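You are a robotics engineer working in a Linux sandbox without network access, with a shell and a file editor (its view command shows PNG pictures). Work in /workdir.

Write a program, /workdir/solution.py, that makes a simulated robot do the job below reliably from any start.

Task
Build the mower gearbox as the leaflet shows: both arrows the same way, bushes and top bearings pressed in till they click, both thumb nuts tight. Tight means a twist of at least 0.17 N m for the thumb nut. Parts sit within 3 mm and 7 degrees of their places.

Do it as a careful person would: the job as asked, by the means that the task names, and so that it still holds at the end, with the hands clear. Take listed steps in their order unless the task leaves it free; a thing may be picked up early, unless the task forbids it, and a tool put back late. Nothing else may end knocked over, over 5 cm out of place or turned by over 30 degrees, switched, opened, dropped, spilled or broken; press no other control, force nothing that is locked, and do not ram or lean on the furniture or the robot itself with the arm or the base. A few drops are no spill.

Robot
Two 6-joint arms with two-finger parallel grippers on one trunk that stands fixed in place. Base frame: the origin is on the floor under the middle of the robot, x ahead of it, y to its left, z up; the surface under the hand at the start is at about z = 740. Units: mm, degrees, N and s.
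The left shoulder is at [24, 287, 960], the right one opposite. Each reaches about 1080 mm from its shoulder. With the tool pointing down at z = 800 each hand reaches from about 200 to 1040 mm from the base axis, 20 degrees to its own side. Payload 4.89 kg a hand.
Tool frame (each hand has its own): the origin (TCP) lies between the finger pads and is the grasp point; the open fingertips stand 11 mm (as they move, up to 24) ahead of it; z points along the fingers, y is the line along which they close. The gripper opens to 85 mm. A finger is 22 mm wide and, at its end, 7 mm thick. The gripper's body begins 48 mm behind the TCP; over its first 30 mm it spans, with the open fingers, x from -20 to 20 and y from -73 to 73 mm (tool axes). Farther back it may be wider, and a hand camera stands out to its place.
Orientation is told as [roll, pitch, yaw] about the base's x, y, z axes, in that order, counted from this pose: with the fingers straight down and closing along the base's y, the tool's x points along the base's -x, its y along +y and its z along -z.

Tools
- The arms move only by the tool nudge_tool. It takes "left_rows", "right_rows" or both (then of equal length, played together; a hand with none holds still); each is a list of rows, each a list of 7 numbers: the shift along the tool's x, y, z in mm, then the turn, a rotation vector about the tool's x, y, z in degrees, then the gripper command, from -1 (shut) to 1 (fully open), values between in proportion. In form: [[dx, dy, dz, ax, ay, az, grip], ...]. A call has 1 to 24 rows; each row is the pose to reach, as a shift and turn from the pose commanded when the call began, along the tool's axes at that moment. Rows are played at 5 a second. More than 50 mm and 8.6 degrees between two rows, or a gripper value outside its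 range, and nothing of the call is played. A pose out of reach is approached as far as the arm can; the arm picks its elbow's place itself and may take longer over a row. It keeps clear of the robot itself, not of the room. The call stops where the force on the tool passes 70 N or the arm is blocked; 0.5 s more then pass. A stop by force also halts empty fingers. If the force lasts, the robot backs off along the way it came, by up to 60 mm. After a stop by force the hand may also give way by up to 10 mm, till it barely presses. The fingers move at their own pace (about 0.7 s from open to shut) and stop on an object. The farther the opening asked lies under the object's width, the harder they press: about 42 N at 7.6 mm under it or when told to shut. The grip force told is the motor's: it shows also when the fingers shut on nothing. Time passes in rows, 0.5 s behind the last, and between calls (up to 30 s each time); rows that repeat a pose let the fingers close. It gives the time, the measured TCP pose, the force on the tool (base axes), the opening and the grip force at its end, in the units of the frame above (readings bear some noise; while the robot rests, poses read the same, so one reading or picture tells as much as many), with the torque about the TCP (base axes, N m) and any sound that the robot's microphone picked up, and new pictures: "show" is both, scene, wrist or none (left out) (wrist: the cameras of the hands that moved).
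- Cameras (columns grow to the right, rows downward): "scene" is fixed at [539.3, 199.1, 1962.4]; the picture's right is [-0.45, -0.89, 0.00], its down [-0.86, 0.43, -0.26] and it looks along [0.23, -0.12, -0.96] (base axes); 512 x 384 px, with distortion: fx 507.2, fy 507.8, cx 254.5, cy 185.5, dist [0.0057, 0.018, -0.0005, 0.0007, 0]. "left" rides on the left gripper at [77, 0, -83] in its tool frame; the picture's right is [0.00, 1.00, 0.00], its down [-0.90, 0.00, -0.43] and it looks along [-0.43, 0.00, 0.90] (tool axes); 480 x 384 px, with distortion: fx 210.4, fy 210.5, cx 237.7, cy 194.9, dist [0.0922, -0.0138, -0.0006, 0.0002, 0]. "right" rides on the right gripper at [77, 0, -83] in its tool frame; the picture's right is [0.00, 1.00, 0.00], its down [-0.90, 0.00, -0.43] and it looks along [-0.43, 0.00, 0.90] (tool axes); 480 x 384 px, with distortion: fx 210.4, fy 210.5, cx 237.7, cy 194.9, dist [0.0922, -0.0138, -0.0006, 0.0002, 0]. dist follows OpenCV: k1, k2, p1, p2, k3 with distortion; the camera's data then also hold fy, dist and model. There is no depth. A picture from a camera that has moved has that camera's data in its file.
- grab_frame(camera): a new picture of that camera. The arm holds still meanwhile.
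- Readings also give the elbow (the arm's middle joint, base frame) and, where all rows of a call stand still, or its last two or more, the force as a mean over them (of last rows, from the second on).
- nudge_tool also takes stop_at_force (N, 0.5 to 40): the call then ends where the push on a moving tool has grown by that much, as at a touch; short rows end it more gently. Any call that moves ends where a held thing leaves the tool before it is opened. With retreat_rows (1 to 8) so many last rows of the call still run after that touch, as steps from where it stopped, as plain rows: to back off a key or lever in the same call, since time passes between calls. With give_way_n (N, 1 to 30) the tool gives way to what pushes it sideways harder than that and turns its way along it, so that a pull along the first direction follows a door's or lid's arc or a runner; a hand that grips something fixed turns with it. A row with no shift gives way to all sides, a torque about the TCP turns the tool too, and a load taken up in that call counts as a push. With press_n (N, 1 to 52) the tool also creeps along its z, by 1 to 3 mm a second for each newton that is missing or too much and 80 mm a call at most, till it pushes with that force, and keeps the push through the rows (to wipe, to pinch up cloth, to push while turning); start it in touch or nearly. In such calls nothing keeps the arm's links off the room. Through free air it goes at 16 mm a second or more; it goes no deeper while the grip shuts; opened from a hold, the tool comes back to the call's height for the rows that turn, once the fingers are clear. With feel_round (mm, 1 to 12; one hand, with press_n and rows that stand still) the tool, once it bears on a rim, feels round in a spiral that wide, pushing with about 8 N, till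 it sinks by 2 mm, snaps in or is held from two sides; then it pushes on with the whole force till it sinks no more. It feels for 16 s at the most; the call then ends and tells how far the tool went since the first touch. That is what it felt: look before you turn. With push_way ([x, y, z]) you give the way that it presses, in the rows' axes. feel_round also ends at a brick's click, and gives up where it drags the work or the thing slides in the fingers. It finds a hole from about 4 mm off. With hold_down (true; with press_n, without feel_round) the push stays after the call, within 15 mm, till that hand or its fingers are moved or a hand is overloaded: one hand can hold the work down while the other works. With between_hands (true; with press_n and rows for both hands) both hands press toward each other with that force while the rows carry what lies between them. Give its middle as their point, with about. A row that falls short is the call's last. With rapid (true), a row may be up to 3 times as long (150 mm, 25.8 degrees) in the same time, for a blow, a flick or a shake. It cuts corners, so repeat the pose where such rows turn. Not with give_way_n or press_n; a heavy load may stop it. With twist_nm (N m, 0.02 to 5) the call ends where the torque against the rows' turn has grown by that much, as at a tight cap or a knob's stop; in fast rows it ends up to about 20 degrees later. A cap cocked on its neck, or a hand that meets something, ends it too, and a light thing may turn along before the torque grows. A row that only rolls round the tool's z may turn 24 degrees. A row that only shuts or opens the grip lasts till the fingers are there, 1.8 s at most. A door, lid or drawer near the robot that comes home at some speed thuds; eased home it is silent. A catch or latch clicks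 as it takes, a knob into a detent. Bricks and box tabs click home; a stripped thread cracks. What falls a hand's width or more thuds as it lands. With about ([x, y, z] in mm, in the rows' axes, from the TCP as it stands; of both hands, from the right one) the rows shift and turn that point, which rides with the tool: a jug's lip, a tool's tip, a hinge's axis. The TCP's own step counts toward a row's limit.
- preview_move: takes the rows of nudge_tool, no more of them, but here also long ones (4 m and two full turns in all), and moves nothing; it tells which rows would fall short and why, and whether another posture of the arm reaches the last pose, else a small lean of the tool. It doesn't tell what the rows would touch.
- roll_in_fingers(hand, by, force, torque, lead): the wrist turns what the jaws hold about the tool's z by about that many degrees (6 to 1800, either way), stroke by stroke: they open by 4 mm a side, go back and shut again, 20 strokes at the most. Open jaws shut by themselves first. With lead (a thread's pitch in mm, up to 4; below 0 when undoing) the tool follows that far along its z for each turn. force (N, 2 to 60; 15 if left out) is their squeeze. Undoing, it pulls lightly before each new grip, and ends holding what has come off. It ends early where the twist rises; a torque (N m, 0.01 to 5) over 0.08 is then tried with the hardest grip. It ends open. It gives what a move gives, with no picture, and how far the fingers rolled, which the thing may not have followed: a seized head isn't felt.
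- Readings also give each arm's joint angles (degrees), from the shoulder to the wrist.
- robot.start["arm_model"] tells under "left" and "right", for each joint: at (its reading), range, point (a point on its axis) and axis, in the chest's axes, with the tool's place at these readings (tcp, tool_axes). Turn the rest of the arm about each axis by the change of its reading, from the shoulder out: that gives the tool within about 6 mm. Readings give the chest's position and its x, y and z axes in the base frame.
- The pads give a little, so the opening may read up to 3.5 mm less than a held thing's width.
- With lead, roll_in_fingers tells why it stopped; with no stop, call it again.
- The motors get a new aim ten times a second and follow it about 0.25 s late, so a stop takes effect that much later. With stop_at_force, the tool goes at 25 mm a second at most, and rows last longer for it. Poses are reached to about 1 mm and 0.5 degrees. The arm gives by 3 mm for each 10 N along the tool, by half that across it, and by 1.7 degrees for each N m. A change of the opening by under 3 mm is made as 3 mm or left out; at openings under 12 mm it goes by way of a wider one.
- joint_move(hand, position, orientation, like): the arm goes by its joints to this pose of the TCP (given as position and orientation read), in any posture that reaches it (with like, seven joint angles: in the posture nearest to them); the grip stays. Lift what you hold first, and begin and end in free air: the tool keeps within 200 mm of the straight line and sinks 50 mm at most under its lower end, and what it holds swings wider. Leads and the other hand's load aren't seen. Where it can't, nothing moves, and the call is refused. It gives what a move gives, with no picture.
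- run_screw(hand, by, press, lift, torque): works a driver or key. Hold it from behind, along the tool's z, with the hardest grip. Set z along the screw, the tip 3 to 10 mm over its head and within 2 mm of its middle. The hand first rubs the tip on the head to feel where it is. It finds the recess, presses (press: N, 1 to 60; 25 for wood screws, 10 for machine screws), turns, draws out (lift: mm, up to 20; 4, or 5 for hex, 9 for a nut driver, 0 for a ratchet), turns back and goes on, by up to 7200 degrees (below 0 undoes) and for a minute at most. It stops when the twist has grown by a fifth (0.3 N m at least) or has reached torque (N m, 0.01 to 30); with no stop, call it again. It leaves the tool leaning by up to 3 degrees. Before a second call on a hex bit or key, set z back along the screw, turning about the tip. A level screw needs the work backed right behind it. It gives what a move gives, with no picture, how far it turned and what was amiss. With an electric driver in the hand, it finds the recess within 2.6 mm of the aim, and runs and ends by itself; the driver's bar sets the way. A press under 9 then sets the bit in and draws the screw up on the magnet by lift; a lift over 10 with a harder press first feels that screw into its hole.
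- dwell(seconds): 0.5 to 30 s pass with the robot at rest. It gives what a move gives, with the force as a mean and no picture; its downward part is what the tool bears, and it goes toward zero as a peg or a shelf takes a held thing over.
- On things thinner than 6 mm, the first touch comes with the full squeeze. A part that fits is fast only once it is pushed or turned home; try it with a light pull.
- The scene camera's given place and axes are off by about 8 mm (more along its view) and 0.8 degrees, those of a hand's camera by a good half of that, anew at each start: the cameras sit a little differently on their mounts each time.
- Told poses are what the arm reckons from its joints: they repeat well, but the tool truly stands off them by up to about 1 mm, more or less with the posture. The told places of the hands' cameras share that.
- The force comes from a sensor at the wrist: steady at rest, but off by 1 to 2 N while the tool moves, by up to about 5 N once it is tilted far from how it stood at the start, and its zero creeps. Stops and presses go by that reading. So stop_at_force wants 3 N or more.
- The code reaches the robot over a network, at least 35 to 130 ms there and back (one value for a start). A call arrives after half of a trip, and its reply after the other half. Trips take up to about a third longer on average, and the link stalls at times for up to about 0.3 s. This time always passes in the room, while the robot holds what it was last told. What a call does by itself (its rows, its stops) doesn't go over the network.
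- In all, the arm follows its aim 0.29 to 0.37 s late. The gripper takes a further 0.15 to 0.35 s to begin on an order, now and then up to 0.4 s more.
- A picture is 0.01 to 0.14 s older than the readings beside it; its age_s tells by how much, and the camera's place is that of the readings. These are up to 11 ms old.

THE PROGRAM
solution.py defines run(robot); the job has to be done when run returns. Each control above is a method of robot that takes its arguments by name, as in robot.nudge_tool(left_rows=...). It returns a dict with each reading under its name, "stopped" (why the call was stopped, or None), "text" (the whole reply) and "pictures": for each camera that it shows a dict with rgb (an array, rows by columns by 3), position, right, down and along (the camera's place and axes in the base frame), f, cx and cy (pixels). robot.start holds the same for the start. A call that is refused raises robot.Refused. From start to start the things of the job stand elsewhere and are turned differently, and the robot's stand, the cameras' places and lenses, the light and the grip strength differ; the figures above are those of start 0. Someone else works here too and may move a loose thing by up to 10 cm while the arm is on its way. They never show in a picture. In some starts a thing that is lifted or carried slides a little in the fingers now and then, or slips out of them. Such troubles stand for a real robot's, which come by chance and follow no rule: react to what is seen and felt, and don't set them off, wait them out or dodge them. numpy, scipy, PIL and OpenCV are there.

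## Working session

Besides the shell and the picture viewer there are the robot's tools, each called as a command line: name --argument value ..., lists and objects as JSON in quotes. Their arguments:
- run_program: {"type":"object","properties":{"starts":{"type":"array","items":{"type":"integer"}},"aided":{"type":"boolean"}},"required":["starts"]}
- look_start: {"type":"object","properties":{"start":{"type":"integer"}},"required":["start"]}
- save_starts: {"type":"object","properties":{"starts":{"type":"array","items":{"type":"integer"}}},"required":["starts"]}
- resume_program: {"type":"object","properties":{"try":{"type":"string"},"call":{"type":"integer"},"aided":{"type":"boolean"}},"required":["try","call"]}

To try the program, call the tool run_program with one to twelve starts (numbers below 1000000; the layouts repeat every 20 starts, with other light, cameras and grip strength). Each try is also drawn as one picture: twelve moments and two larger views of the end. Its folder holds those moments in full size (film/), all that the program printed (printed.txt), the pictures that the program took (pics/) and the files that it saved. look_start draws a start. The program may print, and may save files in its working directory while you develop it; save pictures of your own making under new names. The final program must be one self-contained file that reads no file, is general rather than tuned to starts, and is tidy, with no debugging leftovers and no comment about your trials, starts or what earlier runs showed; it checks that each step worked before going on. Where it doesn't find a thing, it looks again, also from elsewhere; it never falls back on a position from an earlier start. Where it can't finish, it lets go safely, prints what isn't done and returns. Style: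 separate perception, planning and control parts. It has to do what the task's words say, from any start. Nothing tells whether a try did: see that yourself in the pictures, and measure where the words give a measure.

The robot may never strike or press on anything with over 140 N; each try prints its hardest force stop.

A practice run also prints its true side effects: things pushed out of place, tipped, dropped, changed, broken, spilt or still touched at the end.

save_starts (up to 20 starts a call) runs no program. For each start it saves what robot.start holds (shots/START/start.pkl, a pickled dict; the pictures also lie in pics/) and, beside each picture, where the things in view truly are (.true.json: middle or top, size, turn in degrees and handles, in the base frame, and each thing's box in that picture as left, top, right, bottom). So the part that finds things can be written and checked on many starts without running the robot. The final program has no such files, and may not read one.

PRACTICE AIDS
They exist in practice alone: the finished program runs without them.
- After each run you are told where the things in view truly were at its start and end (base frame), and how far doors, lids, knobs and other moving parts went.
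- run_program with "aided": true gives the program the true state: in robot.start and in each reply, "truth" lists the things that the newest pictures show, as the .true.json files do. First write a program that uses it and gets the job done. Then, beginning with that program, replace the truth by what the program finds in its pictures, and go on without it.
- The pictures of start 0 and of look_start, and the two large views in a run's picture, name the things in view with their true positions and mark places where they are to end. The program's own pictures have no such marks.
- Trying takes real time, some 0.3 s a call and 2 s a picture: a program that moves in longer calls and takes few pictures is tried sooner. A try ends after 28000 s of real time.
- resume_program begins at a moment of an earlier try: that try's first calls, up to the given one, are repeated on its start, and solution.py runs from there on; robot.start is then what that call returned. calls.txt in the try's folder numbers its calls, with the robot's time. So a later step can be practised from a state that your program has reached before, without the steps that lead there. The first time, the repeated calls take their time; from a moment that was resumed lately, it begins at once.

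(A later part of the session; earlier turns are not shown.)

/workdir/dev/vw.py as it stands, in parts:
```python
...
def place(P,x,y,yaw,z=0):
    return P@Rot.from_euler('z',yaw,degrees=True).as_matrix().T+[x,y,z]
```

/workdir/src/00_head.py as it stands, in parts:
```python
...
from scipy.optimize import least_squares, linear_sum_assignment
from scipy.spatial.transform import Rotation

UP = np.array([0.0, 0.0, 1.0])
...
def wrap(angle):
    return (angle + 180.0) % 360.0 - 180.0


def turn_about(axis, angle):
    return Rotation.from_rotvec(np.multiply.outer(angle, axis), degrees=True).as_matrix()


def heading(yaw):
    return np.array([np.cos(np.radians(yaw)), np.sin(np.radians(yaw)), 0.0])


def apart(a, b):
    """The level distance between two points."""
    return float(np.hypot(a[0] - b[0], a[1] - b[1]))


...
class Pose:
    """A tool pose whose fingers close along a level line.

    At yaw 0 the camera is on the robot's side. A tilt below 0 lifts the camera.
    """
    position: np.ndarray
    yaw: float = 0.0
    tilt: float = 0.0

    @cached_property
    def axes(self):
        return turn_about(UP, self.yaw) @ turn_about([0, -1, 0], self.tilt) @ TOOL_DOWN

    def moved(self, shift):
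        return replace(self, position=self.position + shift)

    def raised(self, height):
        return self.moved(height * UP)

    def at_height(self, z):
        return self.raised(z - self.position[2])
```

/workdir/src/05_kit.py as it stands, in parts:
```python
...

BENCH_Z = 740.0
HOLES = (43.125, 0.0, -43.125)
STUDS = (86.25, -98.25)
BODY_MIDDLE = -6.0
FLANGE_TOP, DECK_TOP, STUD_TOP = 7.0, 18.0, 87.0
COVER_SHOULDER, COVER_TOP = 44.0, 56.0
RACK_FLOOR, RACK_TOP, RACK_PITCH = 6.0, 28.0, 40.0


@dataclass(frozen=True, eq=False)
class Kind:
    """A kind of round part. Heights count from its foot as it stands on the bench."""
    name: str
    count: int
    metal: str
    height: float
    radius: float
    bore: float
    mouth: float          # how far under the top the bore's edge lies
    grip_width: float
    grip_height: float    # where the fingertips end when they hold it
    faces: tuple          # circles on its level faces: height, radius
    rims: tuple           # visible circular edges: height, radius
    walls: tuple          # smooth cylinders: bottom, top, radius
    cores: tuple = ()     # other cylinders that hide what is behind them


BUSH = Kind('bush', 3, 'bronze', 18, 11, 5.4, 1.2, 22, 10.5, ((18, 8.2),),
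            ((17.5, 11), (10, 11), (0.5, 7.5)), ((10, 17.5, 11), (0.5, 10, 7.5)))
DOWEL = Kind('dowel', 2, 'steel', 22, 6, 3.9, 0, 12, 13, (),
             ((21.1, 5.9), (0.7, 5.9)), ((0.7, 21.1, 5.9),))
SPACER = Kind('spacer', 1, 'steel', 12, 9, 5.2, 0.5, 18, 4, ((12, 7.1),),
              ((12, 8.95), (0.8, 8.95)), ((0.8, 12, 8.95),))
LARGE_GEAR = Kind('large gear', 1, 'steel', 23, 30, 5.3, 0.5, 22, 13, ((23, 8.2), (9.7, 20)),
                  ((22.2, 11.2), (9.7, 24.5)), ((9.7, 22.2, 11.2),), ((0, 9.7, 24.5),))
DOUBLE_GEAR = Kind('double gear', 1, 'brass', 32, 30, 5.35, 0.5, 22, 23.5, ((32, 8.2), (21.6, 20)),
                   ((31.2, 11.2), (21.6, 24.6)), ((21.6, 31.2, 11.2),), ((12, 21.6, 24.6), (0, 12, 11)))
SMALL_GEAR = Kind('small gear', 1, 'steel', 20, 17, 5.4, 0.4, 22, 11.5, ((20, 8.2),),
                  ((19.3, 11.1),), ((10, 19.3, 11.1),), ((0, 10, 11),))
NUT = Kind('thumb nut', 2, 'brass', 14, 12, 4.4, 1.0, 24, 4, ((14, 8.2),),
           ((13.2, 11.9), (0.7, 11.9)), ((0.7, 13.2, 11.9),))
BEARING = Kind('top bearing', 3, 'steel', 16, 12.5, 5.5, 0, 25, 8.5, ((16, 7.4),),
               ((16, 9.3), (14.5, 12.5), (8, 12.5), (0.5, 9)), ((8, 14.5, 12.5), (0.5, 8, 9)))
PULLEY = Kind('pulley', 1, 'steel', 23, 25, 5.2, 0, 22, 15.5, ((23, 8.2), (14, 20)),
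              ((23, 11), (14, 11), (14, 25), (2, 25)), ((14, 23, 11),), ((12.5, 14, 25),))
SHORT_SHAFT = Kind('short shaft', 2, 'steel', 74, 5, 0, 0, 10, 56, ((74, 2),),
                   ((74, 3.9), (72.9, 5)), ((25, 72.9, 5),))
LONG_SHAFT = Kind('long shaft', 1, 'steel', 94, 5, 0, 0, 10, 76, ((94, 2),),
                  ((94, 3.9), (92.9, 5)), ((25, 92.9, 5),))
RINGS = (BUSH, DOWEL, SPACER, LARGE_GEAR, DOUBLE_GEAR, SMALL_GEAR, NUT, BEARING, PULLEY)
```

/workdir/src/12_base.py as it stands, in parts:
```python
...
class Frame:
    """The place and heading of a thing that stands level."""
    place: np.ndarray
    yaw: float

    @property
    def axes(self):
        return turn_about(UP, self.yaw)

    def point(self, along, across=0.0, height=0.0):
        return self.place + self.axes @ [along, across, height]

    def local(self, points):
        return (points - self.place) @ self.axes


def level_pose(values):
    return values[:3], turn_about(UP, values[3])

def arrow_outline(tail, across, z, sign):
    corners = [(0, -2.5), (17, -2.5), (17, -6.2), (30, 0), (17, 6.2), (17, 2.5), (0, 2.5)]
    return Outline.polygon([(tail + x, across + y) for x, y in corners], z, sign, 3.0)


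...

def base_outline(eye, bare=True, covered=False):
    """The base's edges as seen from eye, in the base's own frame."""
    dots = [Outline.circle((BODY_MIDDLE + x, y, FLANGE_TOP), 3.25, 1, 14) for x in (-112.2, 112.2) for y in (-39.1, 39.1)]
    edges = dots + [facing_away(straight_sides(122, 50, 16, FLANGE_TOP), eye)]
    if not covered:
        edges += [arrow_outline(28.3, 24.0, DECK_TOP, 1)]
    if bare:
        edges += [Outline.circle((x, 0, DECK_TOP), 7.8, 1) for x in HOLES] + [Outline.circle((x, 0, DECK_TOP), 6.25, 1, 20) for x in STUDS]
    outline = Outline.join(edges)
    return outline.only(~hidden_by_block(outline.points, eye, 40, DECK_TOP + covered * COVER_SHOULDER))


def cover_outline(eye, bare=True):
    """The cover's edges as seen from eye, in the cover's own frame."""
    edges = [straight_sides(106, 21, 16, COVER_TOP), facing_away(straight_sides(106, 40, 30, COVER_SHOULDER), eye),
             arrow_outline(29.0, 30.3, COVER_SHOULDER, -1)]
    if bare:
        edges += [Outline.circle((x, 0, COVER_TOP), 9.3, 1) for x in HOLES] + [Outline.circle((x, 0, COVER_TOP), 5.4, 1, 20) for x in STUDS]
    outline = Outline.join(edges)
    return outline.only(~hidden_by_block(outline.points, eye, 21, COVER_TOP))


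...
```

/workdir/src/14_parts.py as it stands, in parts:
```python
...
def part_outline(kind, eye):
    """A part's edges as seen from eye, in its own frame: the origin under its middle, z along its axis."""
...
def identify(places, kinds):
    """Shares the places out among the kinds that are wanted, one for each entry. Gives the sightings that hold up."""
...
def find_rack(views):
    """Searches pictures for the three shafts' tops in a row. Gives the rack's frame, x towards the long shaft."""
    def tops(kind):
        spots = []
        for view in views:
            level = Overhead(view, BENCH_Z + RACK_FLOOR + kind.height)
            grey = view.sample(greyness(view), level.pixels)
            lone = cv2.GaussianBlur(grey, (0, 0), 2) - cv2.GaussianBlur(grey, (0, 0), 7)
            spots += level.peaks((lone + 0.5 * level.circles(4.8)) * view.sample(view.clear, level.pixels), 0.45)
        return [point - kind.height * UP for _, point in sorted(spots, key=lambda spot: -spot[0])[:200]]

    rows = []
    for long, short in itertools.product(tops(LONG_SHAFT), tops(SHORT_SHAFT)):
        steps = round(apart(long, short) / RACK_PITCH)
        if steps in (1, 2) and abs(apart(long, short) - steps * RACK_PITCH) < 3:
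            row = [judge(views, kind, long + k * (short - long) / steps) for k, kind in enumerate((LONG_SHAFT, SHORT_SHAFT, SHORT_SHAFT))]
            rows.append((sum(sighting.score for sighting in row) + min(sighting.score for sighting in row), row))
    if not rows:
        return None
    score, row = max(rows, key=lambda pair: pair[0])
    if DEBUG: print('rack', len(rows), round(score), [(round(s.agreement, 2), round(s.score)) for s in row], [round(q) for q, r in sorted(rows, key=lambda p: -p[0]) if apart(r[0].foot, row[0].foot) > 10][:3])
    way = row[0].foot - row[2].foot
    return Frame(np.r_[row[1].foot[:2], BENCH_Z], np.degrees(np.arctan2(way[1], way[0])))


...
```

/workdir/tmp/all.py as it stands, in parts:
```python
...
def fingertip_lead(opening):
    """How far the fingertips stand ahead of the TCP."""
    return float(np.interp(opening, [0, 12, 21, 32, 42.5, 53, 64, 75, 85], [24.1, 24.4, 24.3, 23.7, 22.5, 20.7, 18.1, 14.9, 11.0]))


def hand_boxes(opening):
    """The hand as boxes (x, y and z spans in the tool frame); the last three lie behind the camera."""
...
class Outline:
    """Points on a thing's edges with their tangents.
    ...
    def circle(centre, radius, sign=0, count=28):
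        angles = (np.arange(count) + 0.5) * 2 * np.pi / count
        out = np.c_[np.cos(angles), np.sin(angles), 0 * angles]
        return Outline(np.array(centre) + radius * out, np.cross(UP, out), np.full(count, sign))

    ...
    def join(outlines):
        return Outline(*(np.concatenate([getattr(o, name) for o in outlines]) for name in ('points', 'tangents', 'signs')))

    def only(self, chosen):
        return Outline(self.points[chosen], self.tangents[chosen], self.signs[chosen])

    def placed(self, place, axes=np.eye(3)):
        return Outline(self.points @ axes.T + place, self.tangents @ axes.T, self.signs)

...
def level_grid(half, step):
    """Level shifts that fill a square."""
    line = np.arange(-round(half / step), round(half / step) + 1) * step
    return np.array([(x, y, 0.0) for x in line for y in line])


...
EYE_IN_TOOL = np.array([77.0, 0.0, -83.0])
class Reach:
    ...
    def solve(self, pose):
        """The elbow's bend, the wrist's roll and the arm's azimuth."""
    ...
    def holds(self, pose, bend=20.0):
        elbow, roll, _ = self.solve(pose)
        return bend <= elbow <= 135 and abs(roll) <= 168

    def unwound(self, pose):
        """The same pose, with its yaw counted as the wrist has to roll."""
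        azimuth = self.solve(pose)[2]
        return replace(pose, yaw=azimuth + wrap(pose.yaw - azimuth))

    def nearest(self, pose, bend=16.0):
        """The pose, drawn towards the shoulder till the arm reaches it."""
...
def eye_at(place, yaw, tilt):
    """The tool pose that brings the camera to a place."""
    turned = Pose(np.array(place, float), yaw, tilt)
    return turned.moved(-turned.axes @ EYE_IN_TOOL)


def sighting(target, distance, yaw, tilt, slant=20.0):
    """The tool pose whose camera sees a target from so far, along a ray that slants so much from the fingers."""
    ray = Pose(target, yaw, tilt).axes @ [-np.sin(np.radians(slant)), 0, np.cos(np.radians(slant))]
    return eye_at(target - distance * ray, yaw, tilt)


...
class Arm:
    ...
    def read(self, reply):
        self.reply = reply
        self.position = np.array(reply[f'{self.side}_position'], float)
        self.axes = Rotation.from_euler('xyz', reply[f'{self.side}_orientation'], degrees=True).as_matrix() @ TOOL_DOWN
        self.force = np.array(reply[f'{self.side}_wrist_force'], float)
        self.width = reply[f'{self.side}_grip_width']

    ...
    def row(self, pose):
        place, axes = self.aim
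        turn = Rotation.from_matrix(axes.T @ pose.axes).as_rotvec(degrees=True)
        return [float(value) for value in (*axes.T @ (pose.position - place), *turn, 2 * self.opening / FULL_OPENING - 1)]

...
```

```bash
cd /workdir; python3 - <<'E'
s=open('/workdir/src/14_parts.py').read()
a=s.index("    if not rows:\n        return None\n    score, row"); b=s.index("    way = row[0].foot")
s=s[:a]+"""    score, row = max(rows, key=lambda pair: pair[0], default=(0, None))
    if score < 15:
        return None
"""+s[b:]
s+='''def gearbox_outline(eye, filled, covered):
    """The edges of the gearbox as far as it is built, in the base's frame."""
    taken = {seat.along for seat in filled if (seat.height > DECK_TOP + COVER_SHOULDER) == covered and seat.kind.bore}
    edges = [base_outline(eye, taken, covered)]
    if covered:
        edges.append(cover_outline(eye - DECK_TOP * UP, taken).placed(DECK_TOP * UP))
    for along in taken:
        seat = max((seat for seat in filled if seat.along == along and seat.kind.bore), key=lambda seat: seat.height)
        foot = np.array([along, 0, seat.height])
        outline = part_outline(seat.kind, eye - foot).placed(foot)
        if seat.kind in (BUSH, DOWEL, NUT, BEARING):
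            edges.append(outline.only(outline.points[:, 2] > DECK_TOP + covered * COVER_TOP))
    return Outline.join(edges)


'''
open('/workdir/src/14_parts.py','w').write(s)
s=open('/workdir/src/12_base.py').read()
s=s.replace('''def base_outline(eye, bare=True, covered=False):
    """The base's edges as seen from eye, in the base's own frame."""''','''def base_outline(eye, taken=(), covered=False):
    """The base's edges as seen from eye, in its own frame, without the holes that are taken."""''')
s=s.replace('''        edges += [arrow_outline(28.3, 24.0, DECK_TOP, 1)]
    if bare:
        edges += [Outline.circle((x, 0, DECK_TOP), 7.8, 1) for x in HOLES] + [Outline.circle((x, 0, DECK_TOP), 6.25, 1, 20) for x in STUDS]
''','''        edges += [arrow_outline(28.3, 24.0, DECK_TOP, 1)] + open_holes(DECK_TOP, 7.8, 6.25, taken)
''')
s=s.replace('''def cover_outline(eye, bare=True):
    """The cover's edges as seen from eye, in the cover's own frame."""''','''def cover_outline(eye, taken=()):
    """The cover's edges as seen from eye, in its own frame, without the holes that are taken."""''')
s=s.replace('''    if bare:
        edges += [Outline.circle((x, 0, COVER_TOP), 9.3, 1) for x in HOLES] + [Outline.circle((x, 0, COVER_TOP), 5.4, 1, 20) for x in STUDS]
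    outline = Outline.join(edges)
''','''    outline = Outline.join(edges + open_holes(COVER_TOP, 9.3, 5.4, taken))
''')
s=s.replace('''def base_outline(''','''def open_holes(z, shaft_radius, stud_radius, taken):
    return ([Outline.circle((x, 0, z), shaft_radius, 1) for x in HOLES if x not in taken]
            + [Outline.circle((x, 0, z), stud_radius, 1, 20) for x in STUDS if x not in taken])


def base_outline(''')
s=s.replace('''    def local(self, points):
        return (points - self.place) @ self.axes
''','''    def local(self, points):
        return (points - self.place) @ self.axes

    def moved(self, shift):
        return Frame(self.place + shift, self.yaw)
''').replace("    @property\n    def axes(self):","    @cached_property\n    def axes(self):")
open('/workdir/src/12_base.py','w').write(s)
s=open('/workdir/src/05_kit.py').read()
s=s.replace("RACK_FLOOR,","BASE_HALF, COVER_HALF, RACK_HALF = (122.0, 50.0), (106.0, 40.0), (67.0, 29.0)\nRACK_FLOOR,")
s=s.replace("BENCH_Z = 740.0","BENCH_Z, BENCH_FRONT = 740.0, 595.0")
s=s.rstrip()+'''


@dataclass(frozen=True, eq=False)
class Seat:
    """Where a part belongs, along the base. Heights are those of its foot over the bench."""
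    kind: Kind
    along: float
    height: float
    entries: tuple        # where it meets a hole or a pin on its way down
    teeth: float = 0.0    # where its teeth meet those of its neighbour
    snaps: bool = False


BUSH_SEATS = [Seat(BUSH, along, 8, (DECK_TOP,), snaps=True) for along in HOLES]
DOWEL_SEATS = [Seat(DOWEL, along, 7, (STUD_TOP, DECK_TOP)) for along in STUDS]
SHAFT_SEATS = [Seat(kind, along, 7, (26,)) for kind, along in zip((LONG_SHAFT, SHORT_SHAFT, SHORT_SHAFT), HOLES)]
GEAR_SEATS = [Seat(SPACER, HOLES[0], 26, (101,)), Seat(LARGE_GEAR, HOLES[2], 26, (81,)),
              Seat(DOUBLE_GEAR, HOLES[1], 26, (81,), teeth=35.7), Seat(SMALL_GEAR, HOLES[0], 38, (101,), teeth=47.7)]
NUT_SEATS = [Seat(NUT, along, 74, (STUD_TOP,)) for along in STUDS]
BEARING_SEATS = [Seat(BEARING, along, 66, (top, 74), snaps=True) for along, top in zip(HOLES, (101, 81, 81))]
PULLEY_SEAT = Seat(PULLEY, HOLES[0], 82, (101,))
THREAD_START, THREAD_PITCH = 81.4, 1.25


'''
open('/workdir/src/05_kit.py','w').write(s)
E
cat > src/22_scene.py <<'E'
def line(start, goal, step, turn=8.0):
    """Evenly spaced poses from just after start up to goal."""
    shift, swing, lean = goal.position - start.position, goal.yaw - start.yaw, goal.tilt - start.tilt
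    count = int(np.ceil(max(np.linalg.norm(shift) / step, np.hypot(swing, lean) / turn, 1e-6)))
    return [Pose(start.position + shift * t, start.yaw + swing * t, start.tilt + lean * t) for t in np.arange(1, count + 1) / count]


def prism(place, yaw, half, corner, top, bottom=0.0):
    """Points on the top and the walls of an upright block with rounded corners."""
    half = np.array(half, float)
    grid = np.stack(np.meshgrid(*(np.linspace(-h, h, int(h / 3) + 2) for h in half), indexing='ij'), -1)
    core = np.clip(grid, corner - half, half - corner)
    grid = core + (grid - core) * corner / np.maximum(np.linalg.norm(grid - core, axis=-1, keepdims=True), corner)
    rim = np.concatenate([grid[0], grid[-1], grid[1:-1, 0], grid[1:-1, -1]])
    layers = [np.insert(grid.reshape(-1, 2), 2, top, 1)] + [np.insert(rim, 2, z, 1) for z in np.arange(top - 7, bottom, -7)]
    return np.concatenate(layers) @ turn_about(UP, yaw).T + place


def column(foot, radius, top):
    return prism(foot, 0.0, (radius, radius), radius, top)


def part_points(kind, foot):
    hub = column(foot, min(kind.radius, 12.5), kind.height)
    return np.r_[hub, column(foot, kind.radius, kind.grip_height - 1.5)] if kind.cores else hub


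def cover_points(frame):
    middle = frame.point(BODY_MIDDLE)
    return np.r_[prism(middle, frame.yaw, COVER_HALF, 25, COVER_SHOULDER), prism(middle, frame.yaw, (106, 21), 14, COVER_TOP, COVER_SHOULDER)]


def beside(points, frame, half):
    """The level distance of points from the oblong of the base or the cover."""
    return np.linalg.norm(np.maximum(np.abs(frame.local(points)[..., :2] - [BODY_MIDDLE, 0]) - half, 0), axis=-1)


@dataclass(eq=False)
class Part:
    kind: Kind
    foot: np.ndarray


@dataclass
class Scene:
    """What is known of the bench: where things stand and how far the gearbox is built."""
    base: Frame = None
    cover: Frame = None
    rack: Frame = None
    leaflet: tuple = None
    loose: list = field(default_factory=list)
    filled: list = field(default_factory=list)
    covered: bool = False

    def gearbox_outline(self, eye):
        return gearbox_outline(eye, self.filled, self.covered)

    def gearbox_points(self):
        base, middle = self.base, self.base.point(BODY_MIDDLE)
        points = [prism(middle, base.yaw, BASE_HALF, 12, FLANGE_TOP), prism(middle, base.yaw, COVER_HALF, 25, DECK_TOP, FLANGE_TOP)]
        points += [column(base.point(along), 4, STUD_TOP) for along in STUDS]
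        points += [part_points(seat.kind, base.point(seat.along, 0, seat.height)) for seat in self.filled]
        return points + [cover_points(base.moved(DECK_TOP * UP))] * self.covered

    def fixture_points(self):
        points = [np.zeros((0, 3))]
        if self.rack:
            points.append(prism(self.rack.place, self.rack.yaw, RACK_HALF, 1, RACK_TOP))
        if self.leaflet:
            right, left = self.leaflet
            along = (left - right) / apart(left, right)
            edge = right + np.arange(-20, apart(left, right) + 20, 10)[:, None] * along
            points += [edge + z * (UP + 0.42 * np.cross(along, UP)) for z in np.arange(0, 270, 12)]
        return points

    def obstacles(self, *left_out):
        """Points on everything that the hand must not hit."""
        points = self.fixture_points() + [part_points(part.kind, part.foot) for part in self.loose if part not in left_out]
        if self.base and 'gearbox' not in left_out:
            points += self.gearbox_points()
        if self.cover and 'cover' not in left_out:
            points.append(cover_points(self.cover))
        return np.concatenate(points)

    def missing(self, kinds=RINGS):
        """One entry for each part that is neither built in nor known to stand on the bench."""
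        return [kind for kind in kinds for _ in range(kind.count - sum(thing.kind is kind for thing in self.loose + self.filled))]

    def note(self, places):
        """Takes in where pictures show parts: those that were missing, and those that have been moved."""
        bodies = [(frame, half) for frame, half in ((self.base, BASE_HALF), (self.cover, COVER_HALF)) if frame]
        places = [place for place in places if all(beside(place[0].foot, *body) > 3 for body in bodies)]
        unseen = [part for part in self.loose if all(apart(place[0].foot, part.foot) > 10 for place in places)]

        def news():
            return [place for place in places if all(apart(place[0].foot, part.foot) > 10 for part in self.loose)]

        self.loose += [Part(sighting.kind, sighting.foot) for sighting in identify(news(), self.missing())]
        for best, *_ in news():
            near = [part for part in unseen if part.kind is best.kind and apart(part.foot, best.foot) < 115]
            if near and best.agreement > 0.6:
                part = min(near, key=lambda part: apart(part.foot, best.foot))
                unseen.remove(part)
                part.foot = best.foot


@dataclass(frozen=True)
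class Grip:
    """Where the fingers take a thing: its width there, how high their tips end, and how far they open for it."""
    width: float
    height: float
    opening: float

    def pose(self, foot, yaw, tilt):
        """A leaning finger is set so that its lowest corner ends at the grip's height."""
        aside = np.clip(tilt / 4, -5, 5)
        tips = Pose(foot + (self.height + (11 - abs(aside)) * abs(np.sin(np.radians(tilt)))) * UP, yaw, tilt)
        return tips.moved(-tips.axes @ [aside, 0, fingertip_lead(self.width)])


BASE_GRIP = Grip(80, FLANGE_TOP + 2.5, 85)
COVER_GRIP = Grip(42, COVER_SHOULDER + 2, 62)


def part_grip(kind, to_mount=True):
    """A part that is only to be set down again is taken as low as it allows."""
    return Grip(kind.grip_width, kind.grip_height if to_mount or kind.cores else 3.5, kind.grip_width + 16)


@dataclass
class Hold:
    """How a thing sits in the hand: its foot in the tool's frame, and the tilt at which it hangs upright."""
    kind: Kind            # None for the cover
    grip: Grip
    foot: np.ndarray
    tilt: float

    @property
    def box(self):
        half, height = ((self.kind.radius,) * 2, self.kind.height) if self.kind else (COVER_HALF, COVER_TOP)
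        return np.array([[(-half[0], half[0]), (-half[1], half[1]), (0, height)]])

    def pose(self, foot, yaw):
        turned = Pose(foot, yaw, self.tilt)
        return turned.moved(-turned.axes @ self.foot)


def gap_to_boxes(points, boxes):
    out = np.maximum(np.maximum(boxes[:, :, 0] - points[:, None], points[:, None] - boxes[:, :, 1]), 0)
    return np.sqrt((out * out).sum(2).min(initial=1e6))


def room(poses, openings, obstacles, hold=None, least=-1.0):
    """How near the hand and its load come to the obstacles. The count ends early once that is under least."""
    boxes, gap = np.array([box for opening in openings for box in hand_boxes(opening)]), 40.0
    for pose in poses:
        offsets = obstacles - pose.position
        offsets = offsets[(np.abs(offsets[:, :2]).max(1) < 170) & (offsets[:, 2] > (-130 if hold else -60))]
        gap = min(gap, gap_to_boxes(offsets @ pose.axes, boxes))
        if hold:
            gap = min(gap, gap_to_boxes((offsets - pose.axes @ hold.foot) @ turn_about(UP, pose.yaw), hold.box))
        if gap < least:
            break
    return gap


def room_to_descend(pose, grip, tips_z, obstacles):
    """The room for the open hand on its way straight down to a pose whose fingertips end at tips_z."""
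    return room([pose.raised(rise) for rise in (0, 12, 25, 40, 60)], [grip.opening], obstacles[obstacles[:, 2] > tips_z - 0.8], least=3)


E
cat > src/24_plans.py <<'E'
# ----------------------------------------------------------------------------------------------
# Planning: routes, looks, grasps and places
# ----------------------------------------------------------------------------------------------

TILTS = (0, -10, -19, -28, -36, -44)
STEEPEST_MOUNT = 20


def plan_route(reach, start, goal, openings, obstacles, hold=None):
    """The lowest clear way up, across and down. Gives the three legs as lists of poses."""
    goal, routes = reach.unwound(goal), []
    for height in max(start.position[2], goal.position[2]) + np.arange(0, 240, 12):
        corners = [start, start.at_height(height), goal.at_height(height), goal]
        legs = [[reach.nearest(pose) for pose in line(a, b, step, 19)] for a, b, step in zip(corners, corners[1:], (40, 65, 35))]
        poses = [start] + sum(legs, [])
        aside = [pose for a, b in zip(poses, poses[1:]) for pose in line(a, b, 12, 7)
                 if all(apart(pose.position, end.position) + abs(pose.yaw - end.yaw) + abs(pose.tilt - end.tilt) > 3 for end in (start, goal))]
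        routes.append((room(aside, openings, obstacles, hold, 6), legs))
        if routes[-1][0] >= 14:
            break
    gap, legs = max(routes, key=lambda route: route[0])
    return legs if gap >= 6 else None


def plan_look(reach, target, yaw, tilt, distances, opening, obstacles, hold=None, slants=(-6, 0, 9, 18)):
    """A pose so turned whose camera sees the target as squarely and nearly as may be. Gives its cost and the pose."""
    options = sorted((abs(slant + tilt) + 0.2 * (distance - distances[0]), distance, slant) for distance in distances for slant in slants)
    for cost, distance, slant in options:
        pose = sighting(target, distance, yaw, tilt, slant)
        if reach.holds(pose) and room([pose], [opening], obstacles, hold) >= 14:
            way = (pose.position + pose.axes @ EYE_IN_TOOL - target) / distance
            higher = obstacles[obstacles[:, 2] > target[2] + 8] - target
            if distance > 180 or np.linalg.norm(np.cross(higher, way), axis=1).min(initial=99) > 12:
                return cost, pose
    return None


def plan_overviews(arms, target, obstacles):
    """Arms and poses for wide pictures round a point, the best one first and the others from other sides."""
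    options = []
    for arm, turn, tilt in itertools.product(arms, np.arange(-160, 161, 40), (0, -15, -30, -44)):
        look = plan_look(arm.reach, target, arm.reach.azimuth(target) + turn, tilt, (240, 280), 85, obstacles, slants=(0, 10, 20, 30))
        if look:
            options.append((look[0] + 0.3 * abs(tilt), arm, look[1]))
    chosen = []
    for _, arm, pose in sorted(options, key=lambda option: option[0]):
        if all(abs(wrap(pose.yaw - other.yaw)) > 70 for _, other in chosen):
            chosen.append((arm, pose))
    return chosen


@dataclass
class Grasp:
    """A way to take a thing: with which arm, how turned, and from where to look at it first."""
    cost: float
    arm: object
    grip: Grip
    yaw: float
    tilt: float
    look: Pose
    along: float = BODY_MIDDLE


def reaches_down(reach, pose, rise):
    return reach.holds(pose) and reach.holds(pose.raised(rise))


def plan_grasp(arms, part, grip, tilts, obstacles, usable=lambda arm, tilt: True):
    """The best grasp of a part, as upright as its place allows."""
    top = part.foot + part.kind.height * UP
    for tilt in tilts:
        grasps = []
        for arm in arms:
            azimuth = arm.reach.azimuth(part.foot)
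            poses = [grip.pose(part.foot, azimuth + turn, tilt) for turn in np.arange(-165, 166, 15)]
            poses = [pose for pose in poses if reaches_down(arm.reach, pose, 36)]
            for pose in poses if poses and usable(arm, tilt) else []:
                gap = room_to_descend(pose, grip, part.foot[2] + grip.height, obstacles)
                look = gap >= 4 and plan_look(arm.reach, top, pose.yaw, tilt, (135, 160, 190, 220), grip.opening, obstacles)
                if look:
                    cost = abs(tilt) + look[0] + 4 * max(14 - gap, 0) + 0.04 * abs(pose.yaw - arm.pose.yaw) + 10 * arm.parked
                    grasps.append(Grasp(cost, arm, grip, pose.yaw, tilt, look[1]))
        if grasps:
            return min(grasps, key=lambda grasp: grasp.cost)
    return None


def plan_mount(reach, scene, seat, hold):
    """The tool's yaw for putting a part into its seat, and the pose from which to measure the gearbox first."""
    base, options = scene.base, []
    obstacles, foot = scene.obstacles(), base.point(seat.along, 0, seat.height + 3)
    on_axis = np.linalg.norm((obstacles - foot)[:, :2], axis=1) < 5.5
    thinned = np.where(on_axis[:, None], obstacles * UP + foot * [1, 1, 0], obstacles)
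    target = base.point(0.6 * seat.along, 0, DECK_TOP + scene.covered * COVER_TOP)
    for turn in np.arange(0, 360, 15):
        pose, askew = hold.pose(foot, base.yaw + turn), abs((turn + 90) % 180 - 90)
        swung = [hold.pose(foot, pose.yaw + swing) for swing in ((-16, 16) if seat.teeth else ())]
        if all(reaches_down(reach, each, seat.entries[0] - seat.height + 8) for each in [pose] + swung):
            gap = room_to_descend(pose, hold.grip, foot[2] + hold.grip.height - 3, thinned)
            look = gap >= 4 and plan_look(reach, target, pose.yaw, hold.tilt, (185, 210, 235, 260, 290), hold.grip.width, obstacles, hold, (0, 8, 16))
            if look:
                options.append((0.3 * askew + look[0] + 4 * max(12 - gap, 0), pose.yaw, look[1]))
    return min(options, key=lambda option: option[0])[1:] if options else None


def foreseen_hold(kind, grip, tilt):
    pose = grip.pose(np.zeros(3), 0.0, tilt)
    return Hold(kind, grip, -pose.axes.T @ pose.position, tilt)


def plan_set_down(arm, scene, hold, near, banned=None):
    """A free spot on the bench, where the same arm can take the thing again upright. Gives the spot and the tool's yaw."""
    obstacles = scene.obstacles()
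    spots = np.array([(x, y, arm.bench_z) for x in np.arange(BENCH_FRONT + 50, 900, 12) for y in np.arange(-570, 571, 12)])
    gaps = cKDTree(obstacles[:, :2]).query(spots[:, :2])[0] - hold.kind.radius
    tall = cKDTree(obstacles[obstacles[:, 2] > BENCH_Z + 40, :2]).query(spots[:, :2])[0]
    free = (gaps > 26) & (tall > 70) & (~banned(spots, hold.kind.radius) if banned else True)
    for spot in sorted(spots[free], key=lambda spot: apart(spot, near) + 0.5 * abs(arm.outward * spot[1] < 0) * abs(spot[1])):
        if arm.reach.holds(Pose(spot + 120 * UP, arm.reach.azimuth(spot)), 32):
            for yaw in sorted(arm.reach.azimuth(spot) + np.arange(-160, 161, 20), key=lambda yaw: abs(yaw - arm.pose.yaw)):
                pose = hold.pose(spot, yaw)
                if reaches_down(arm.reach, pose, 50) and room_to_descend(pose, hold.grip, spot[2] + hold.grip.height, obstacles) >= 10:
                    return spot, yaw
    return None


def swept_gap(points, frame, half, shift):
    """How near a sliding body comes to each point."""
    return np.min([beside(points - t * shift, frame, half) for t in np.linspace(0, 1, 2 + int(np.linalg.norm(shift) / 12))], 0)


def plan_slides(frame, half, suits, fixed, loose):
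    """Shifts that bring the base or the cover to a place that suits, the easiest first, each with the parts in its way."""
    fixed = fixed[beside(fixed, frame, half) < 330]
    fixed = fixed[np.unique(np.round(fixed[:, :2] / 5), axis=0, return_index=True)[1]]
    rings = [part for part in loose if part.kind in RINGS]
    feet, radii = np.array([part.foot for part in rings]).reshape(-1, 3), np.array([part.kind.radius for part in rings])
    fixed_gap, loose_gap = np.minimum(beside(fixed, frame, half) - 2, 12), np.minimum(beside(feet, frame, half) - radii - 1, 12)
    slides = []
    for shift in level_grid(260, 10):
        moved = frame.moved(shift)
        front = min(moved.point(BODY_MIDDLE + x, y)[0] for x in (-half[0], half[0]) for y in (-half[1], half[1]))
        if front > BENCH_FRONT + 10 and (beside(fixed, moved, half) > 22).all() and suits(moved):
            if (swept_gap(fixed, frame, half, shift) >= fixed_gap).all():
                blocking = (swept_gap(feet, frame, half, shift) - radii < loose_gap) | (beside(feet, moved, half) - radii < 16)
                slides.append((100 * blocking.sum() + np.linalg.norm(shift), shift, list(itertools.compress(rings, blocking))))
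    return [slide[1:] for slide in sorted(slides, key=lambda slide: slide[0])]


def within_reach(arms, base, bend):
    """Whether both arms reach both studs with the tool upright."""
    points = [base.point(along, 0, STUD_TOP + 45) for along in STUDS]
    return all(arm.reach.solve(Pose(point))[0] >= bend for arm in arms for point in points)


def plan_body_grasp(arms, frame, grip, alongs, obstacles, usable):
    """The best grasp across the base or the cover, at one of these places along it."""
    top = frame.point(BODY_MIDDLE, 0, grip.height + 10)
    for tilt in (0, -8, 8, -16, 16, -24):
        grasps = []
        for arm, along, yaw in itertools.product(arms, alongs, (frame.yaw, frame.yaw + 180)):
            pose = grip.pose(frame.point(along), yaw, tilt)
            if reaches_down(arm.reach, pose, 30) and usable(arm, pose):
                gap = room_to_descend(pose, grip, frame.place[2] + grip.height, obstacles)
                look = gap >= 5 and plan_look(arm.reach, top, yaw, tilt, (200, 230, 260), grip.opening, obstacles, slants=(-4, 4, 12, 20))
                overviews = [] if look or gap < 5 else [pose for _, pose in plan_overviews([arm], top, obstacles)]
                if look or overviews:
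                    cost, pose = look or (40, overviews[0])
                    grasps.append(Grasp(cost + 0.3 * abs(along - BODY_MIDDLE) + 3 * max(12 - gap, 0), arm, grip, yaw, tilt, pose, along))
        if grasps:
            return min(grasps, key=lambda grasp: grasp.cost)
    return None


def survey_poses(arm, shift):
    """Three rows of poses from which a hand's camera sees its half of the bench."""
    ys = np.array((590, 410, 230, 50) if arm.outward > 0 else (-560, -390, -220, -60)) + shift[1]

    def facing_out(x, y, z, tilt):
        return eye_at([x + shift[0], y, z], arm.reach.azimuth(np.array([x - 40.0, y, 900])) + 160 * arm.outward, tilt)

    poses = [eye_at([685 + shift[0], y, 990], 0, -10) for y in ys]
    poses += [facing_out(810, y, 990, -12) for y in ys[::-1]] + [facing_out(930, y, 1015, -28) for y in ys]
    return [arm.reach.nearest(pose, 20) for pose in poses]


def calibration_poses(arm, target):
    """Poses that show the base from all round, so that the camera's mount can be told from the base's place."""
    poses = []
    for roll, side in ((155, -1), (155, 1), (80, 1), (80, -1), (0, -1), (0, 1), (-80, 1), (-80, -1), (-155, -1), (-155, 1)):
        yaw = arm.reach.azimuth(target) + arm.outward * roll
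        pose = sighting(target, 230, yaw, -20 if abs(roll) > 100 else 0, 22).moved(70 * side * heading(yaw + 90))
        poses.append(arm.reach.nearest(pose.at_height(max(pose.position[2], 884)), 22))
    return poses


E
sed -i 's/^from scipy.spatial.transform import Rotation/from scipy.spatial import cKDTree\nfrom scipy.spatial.transform import Rotation/' src/00_head.py
```

```text
(no output)
```

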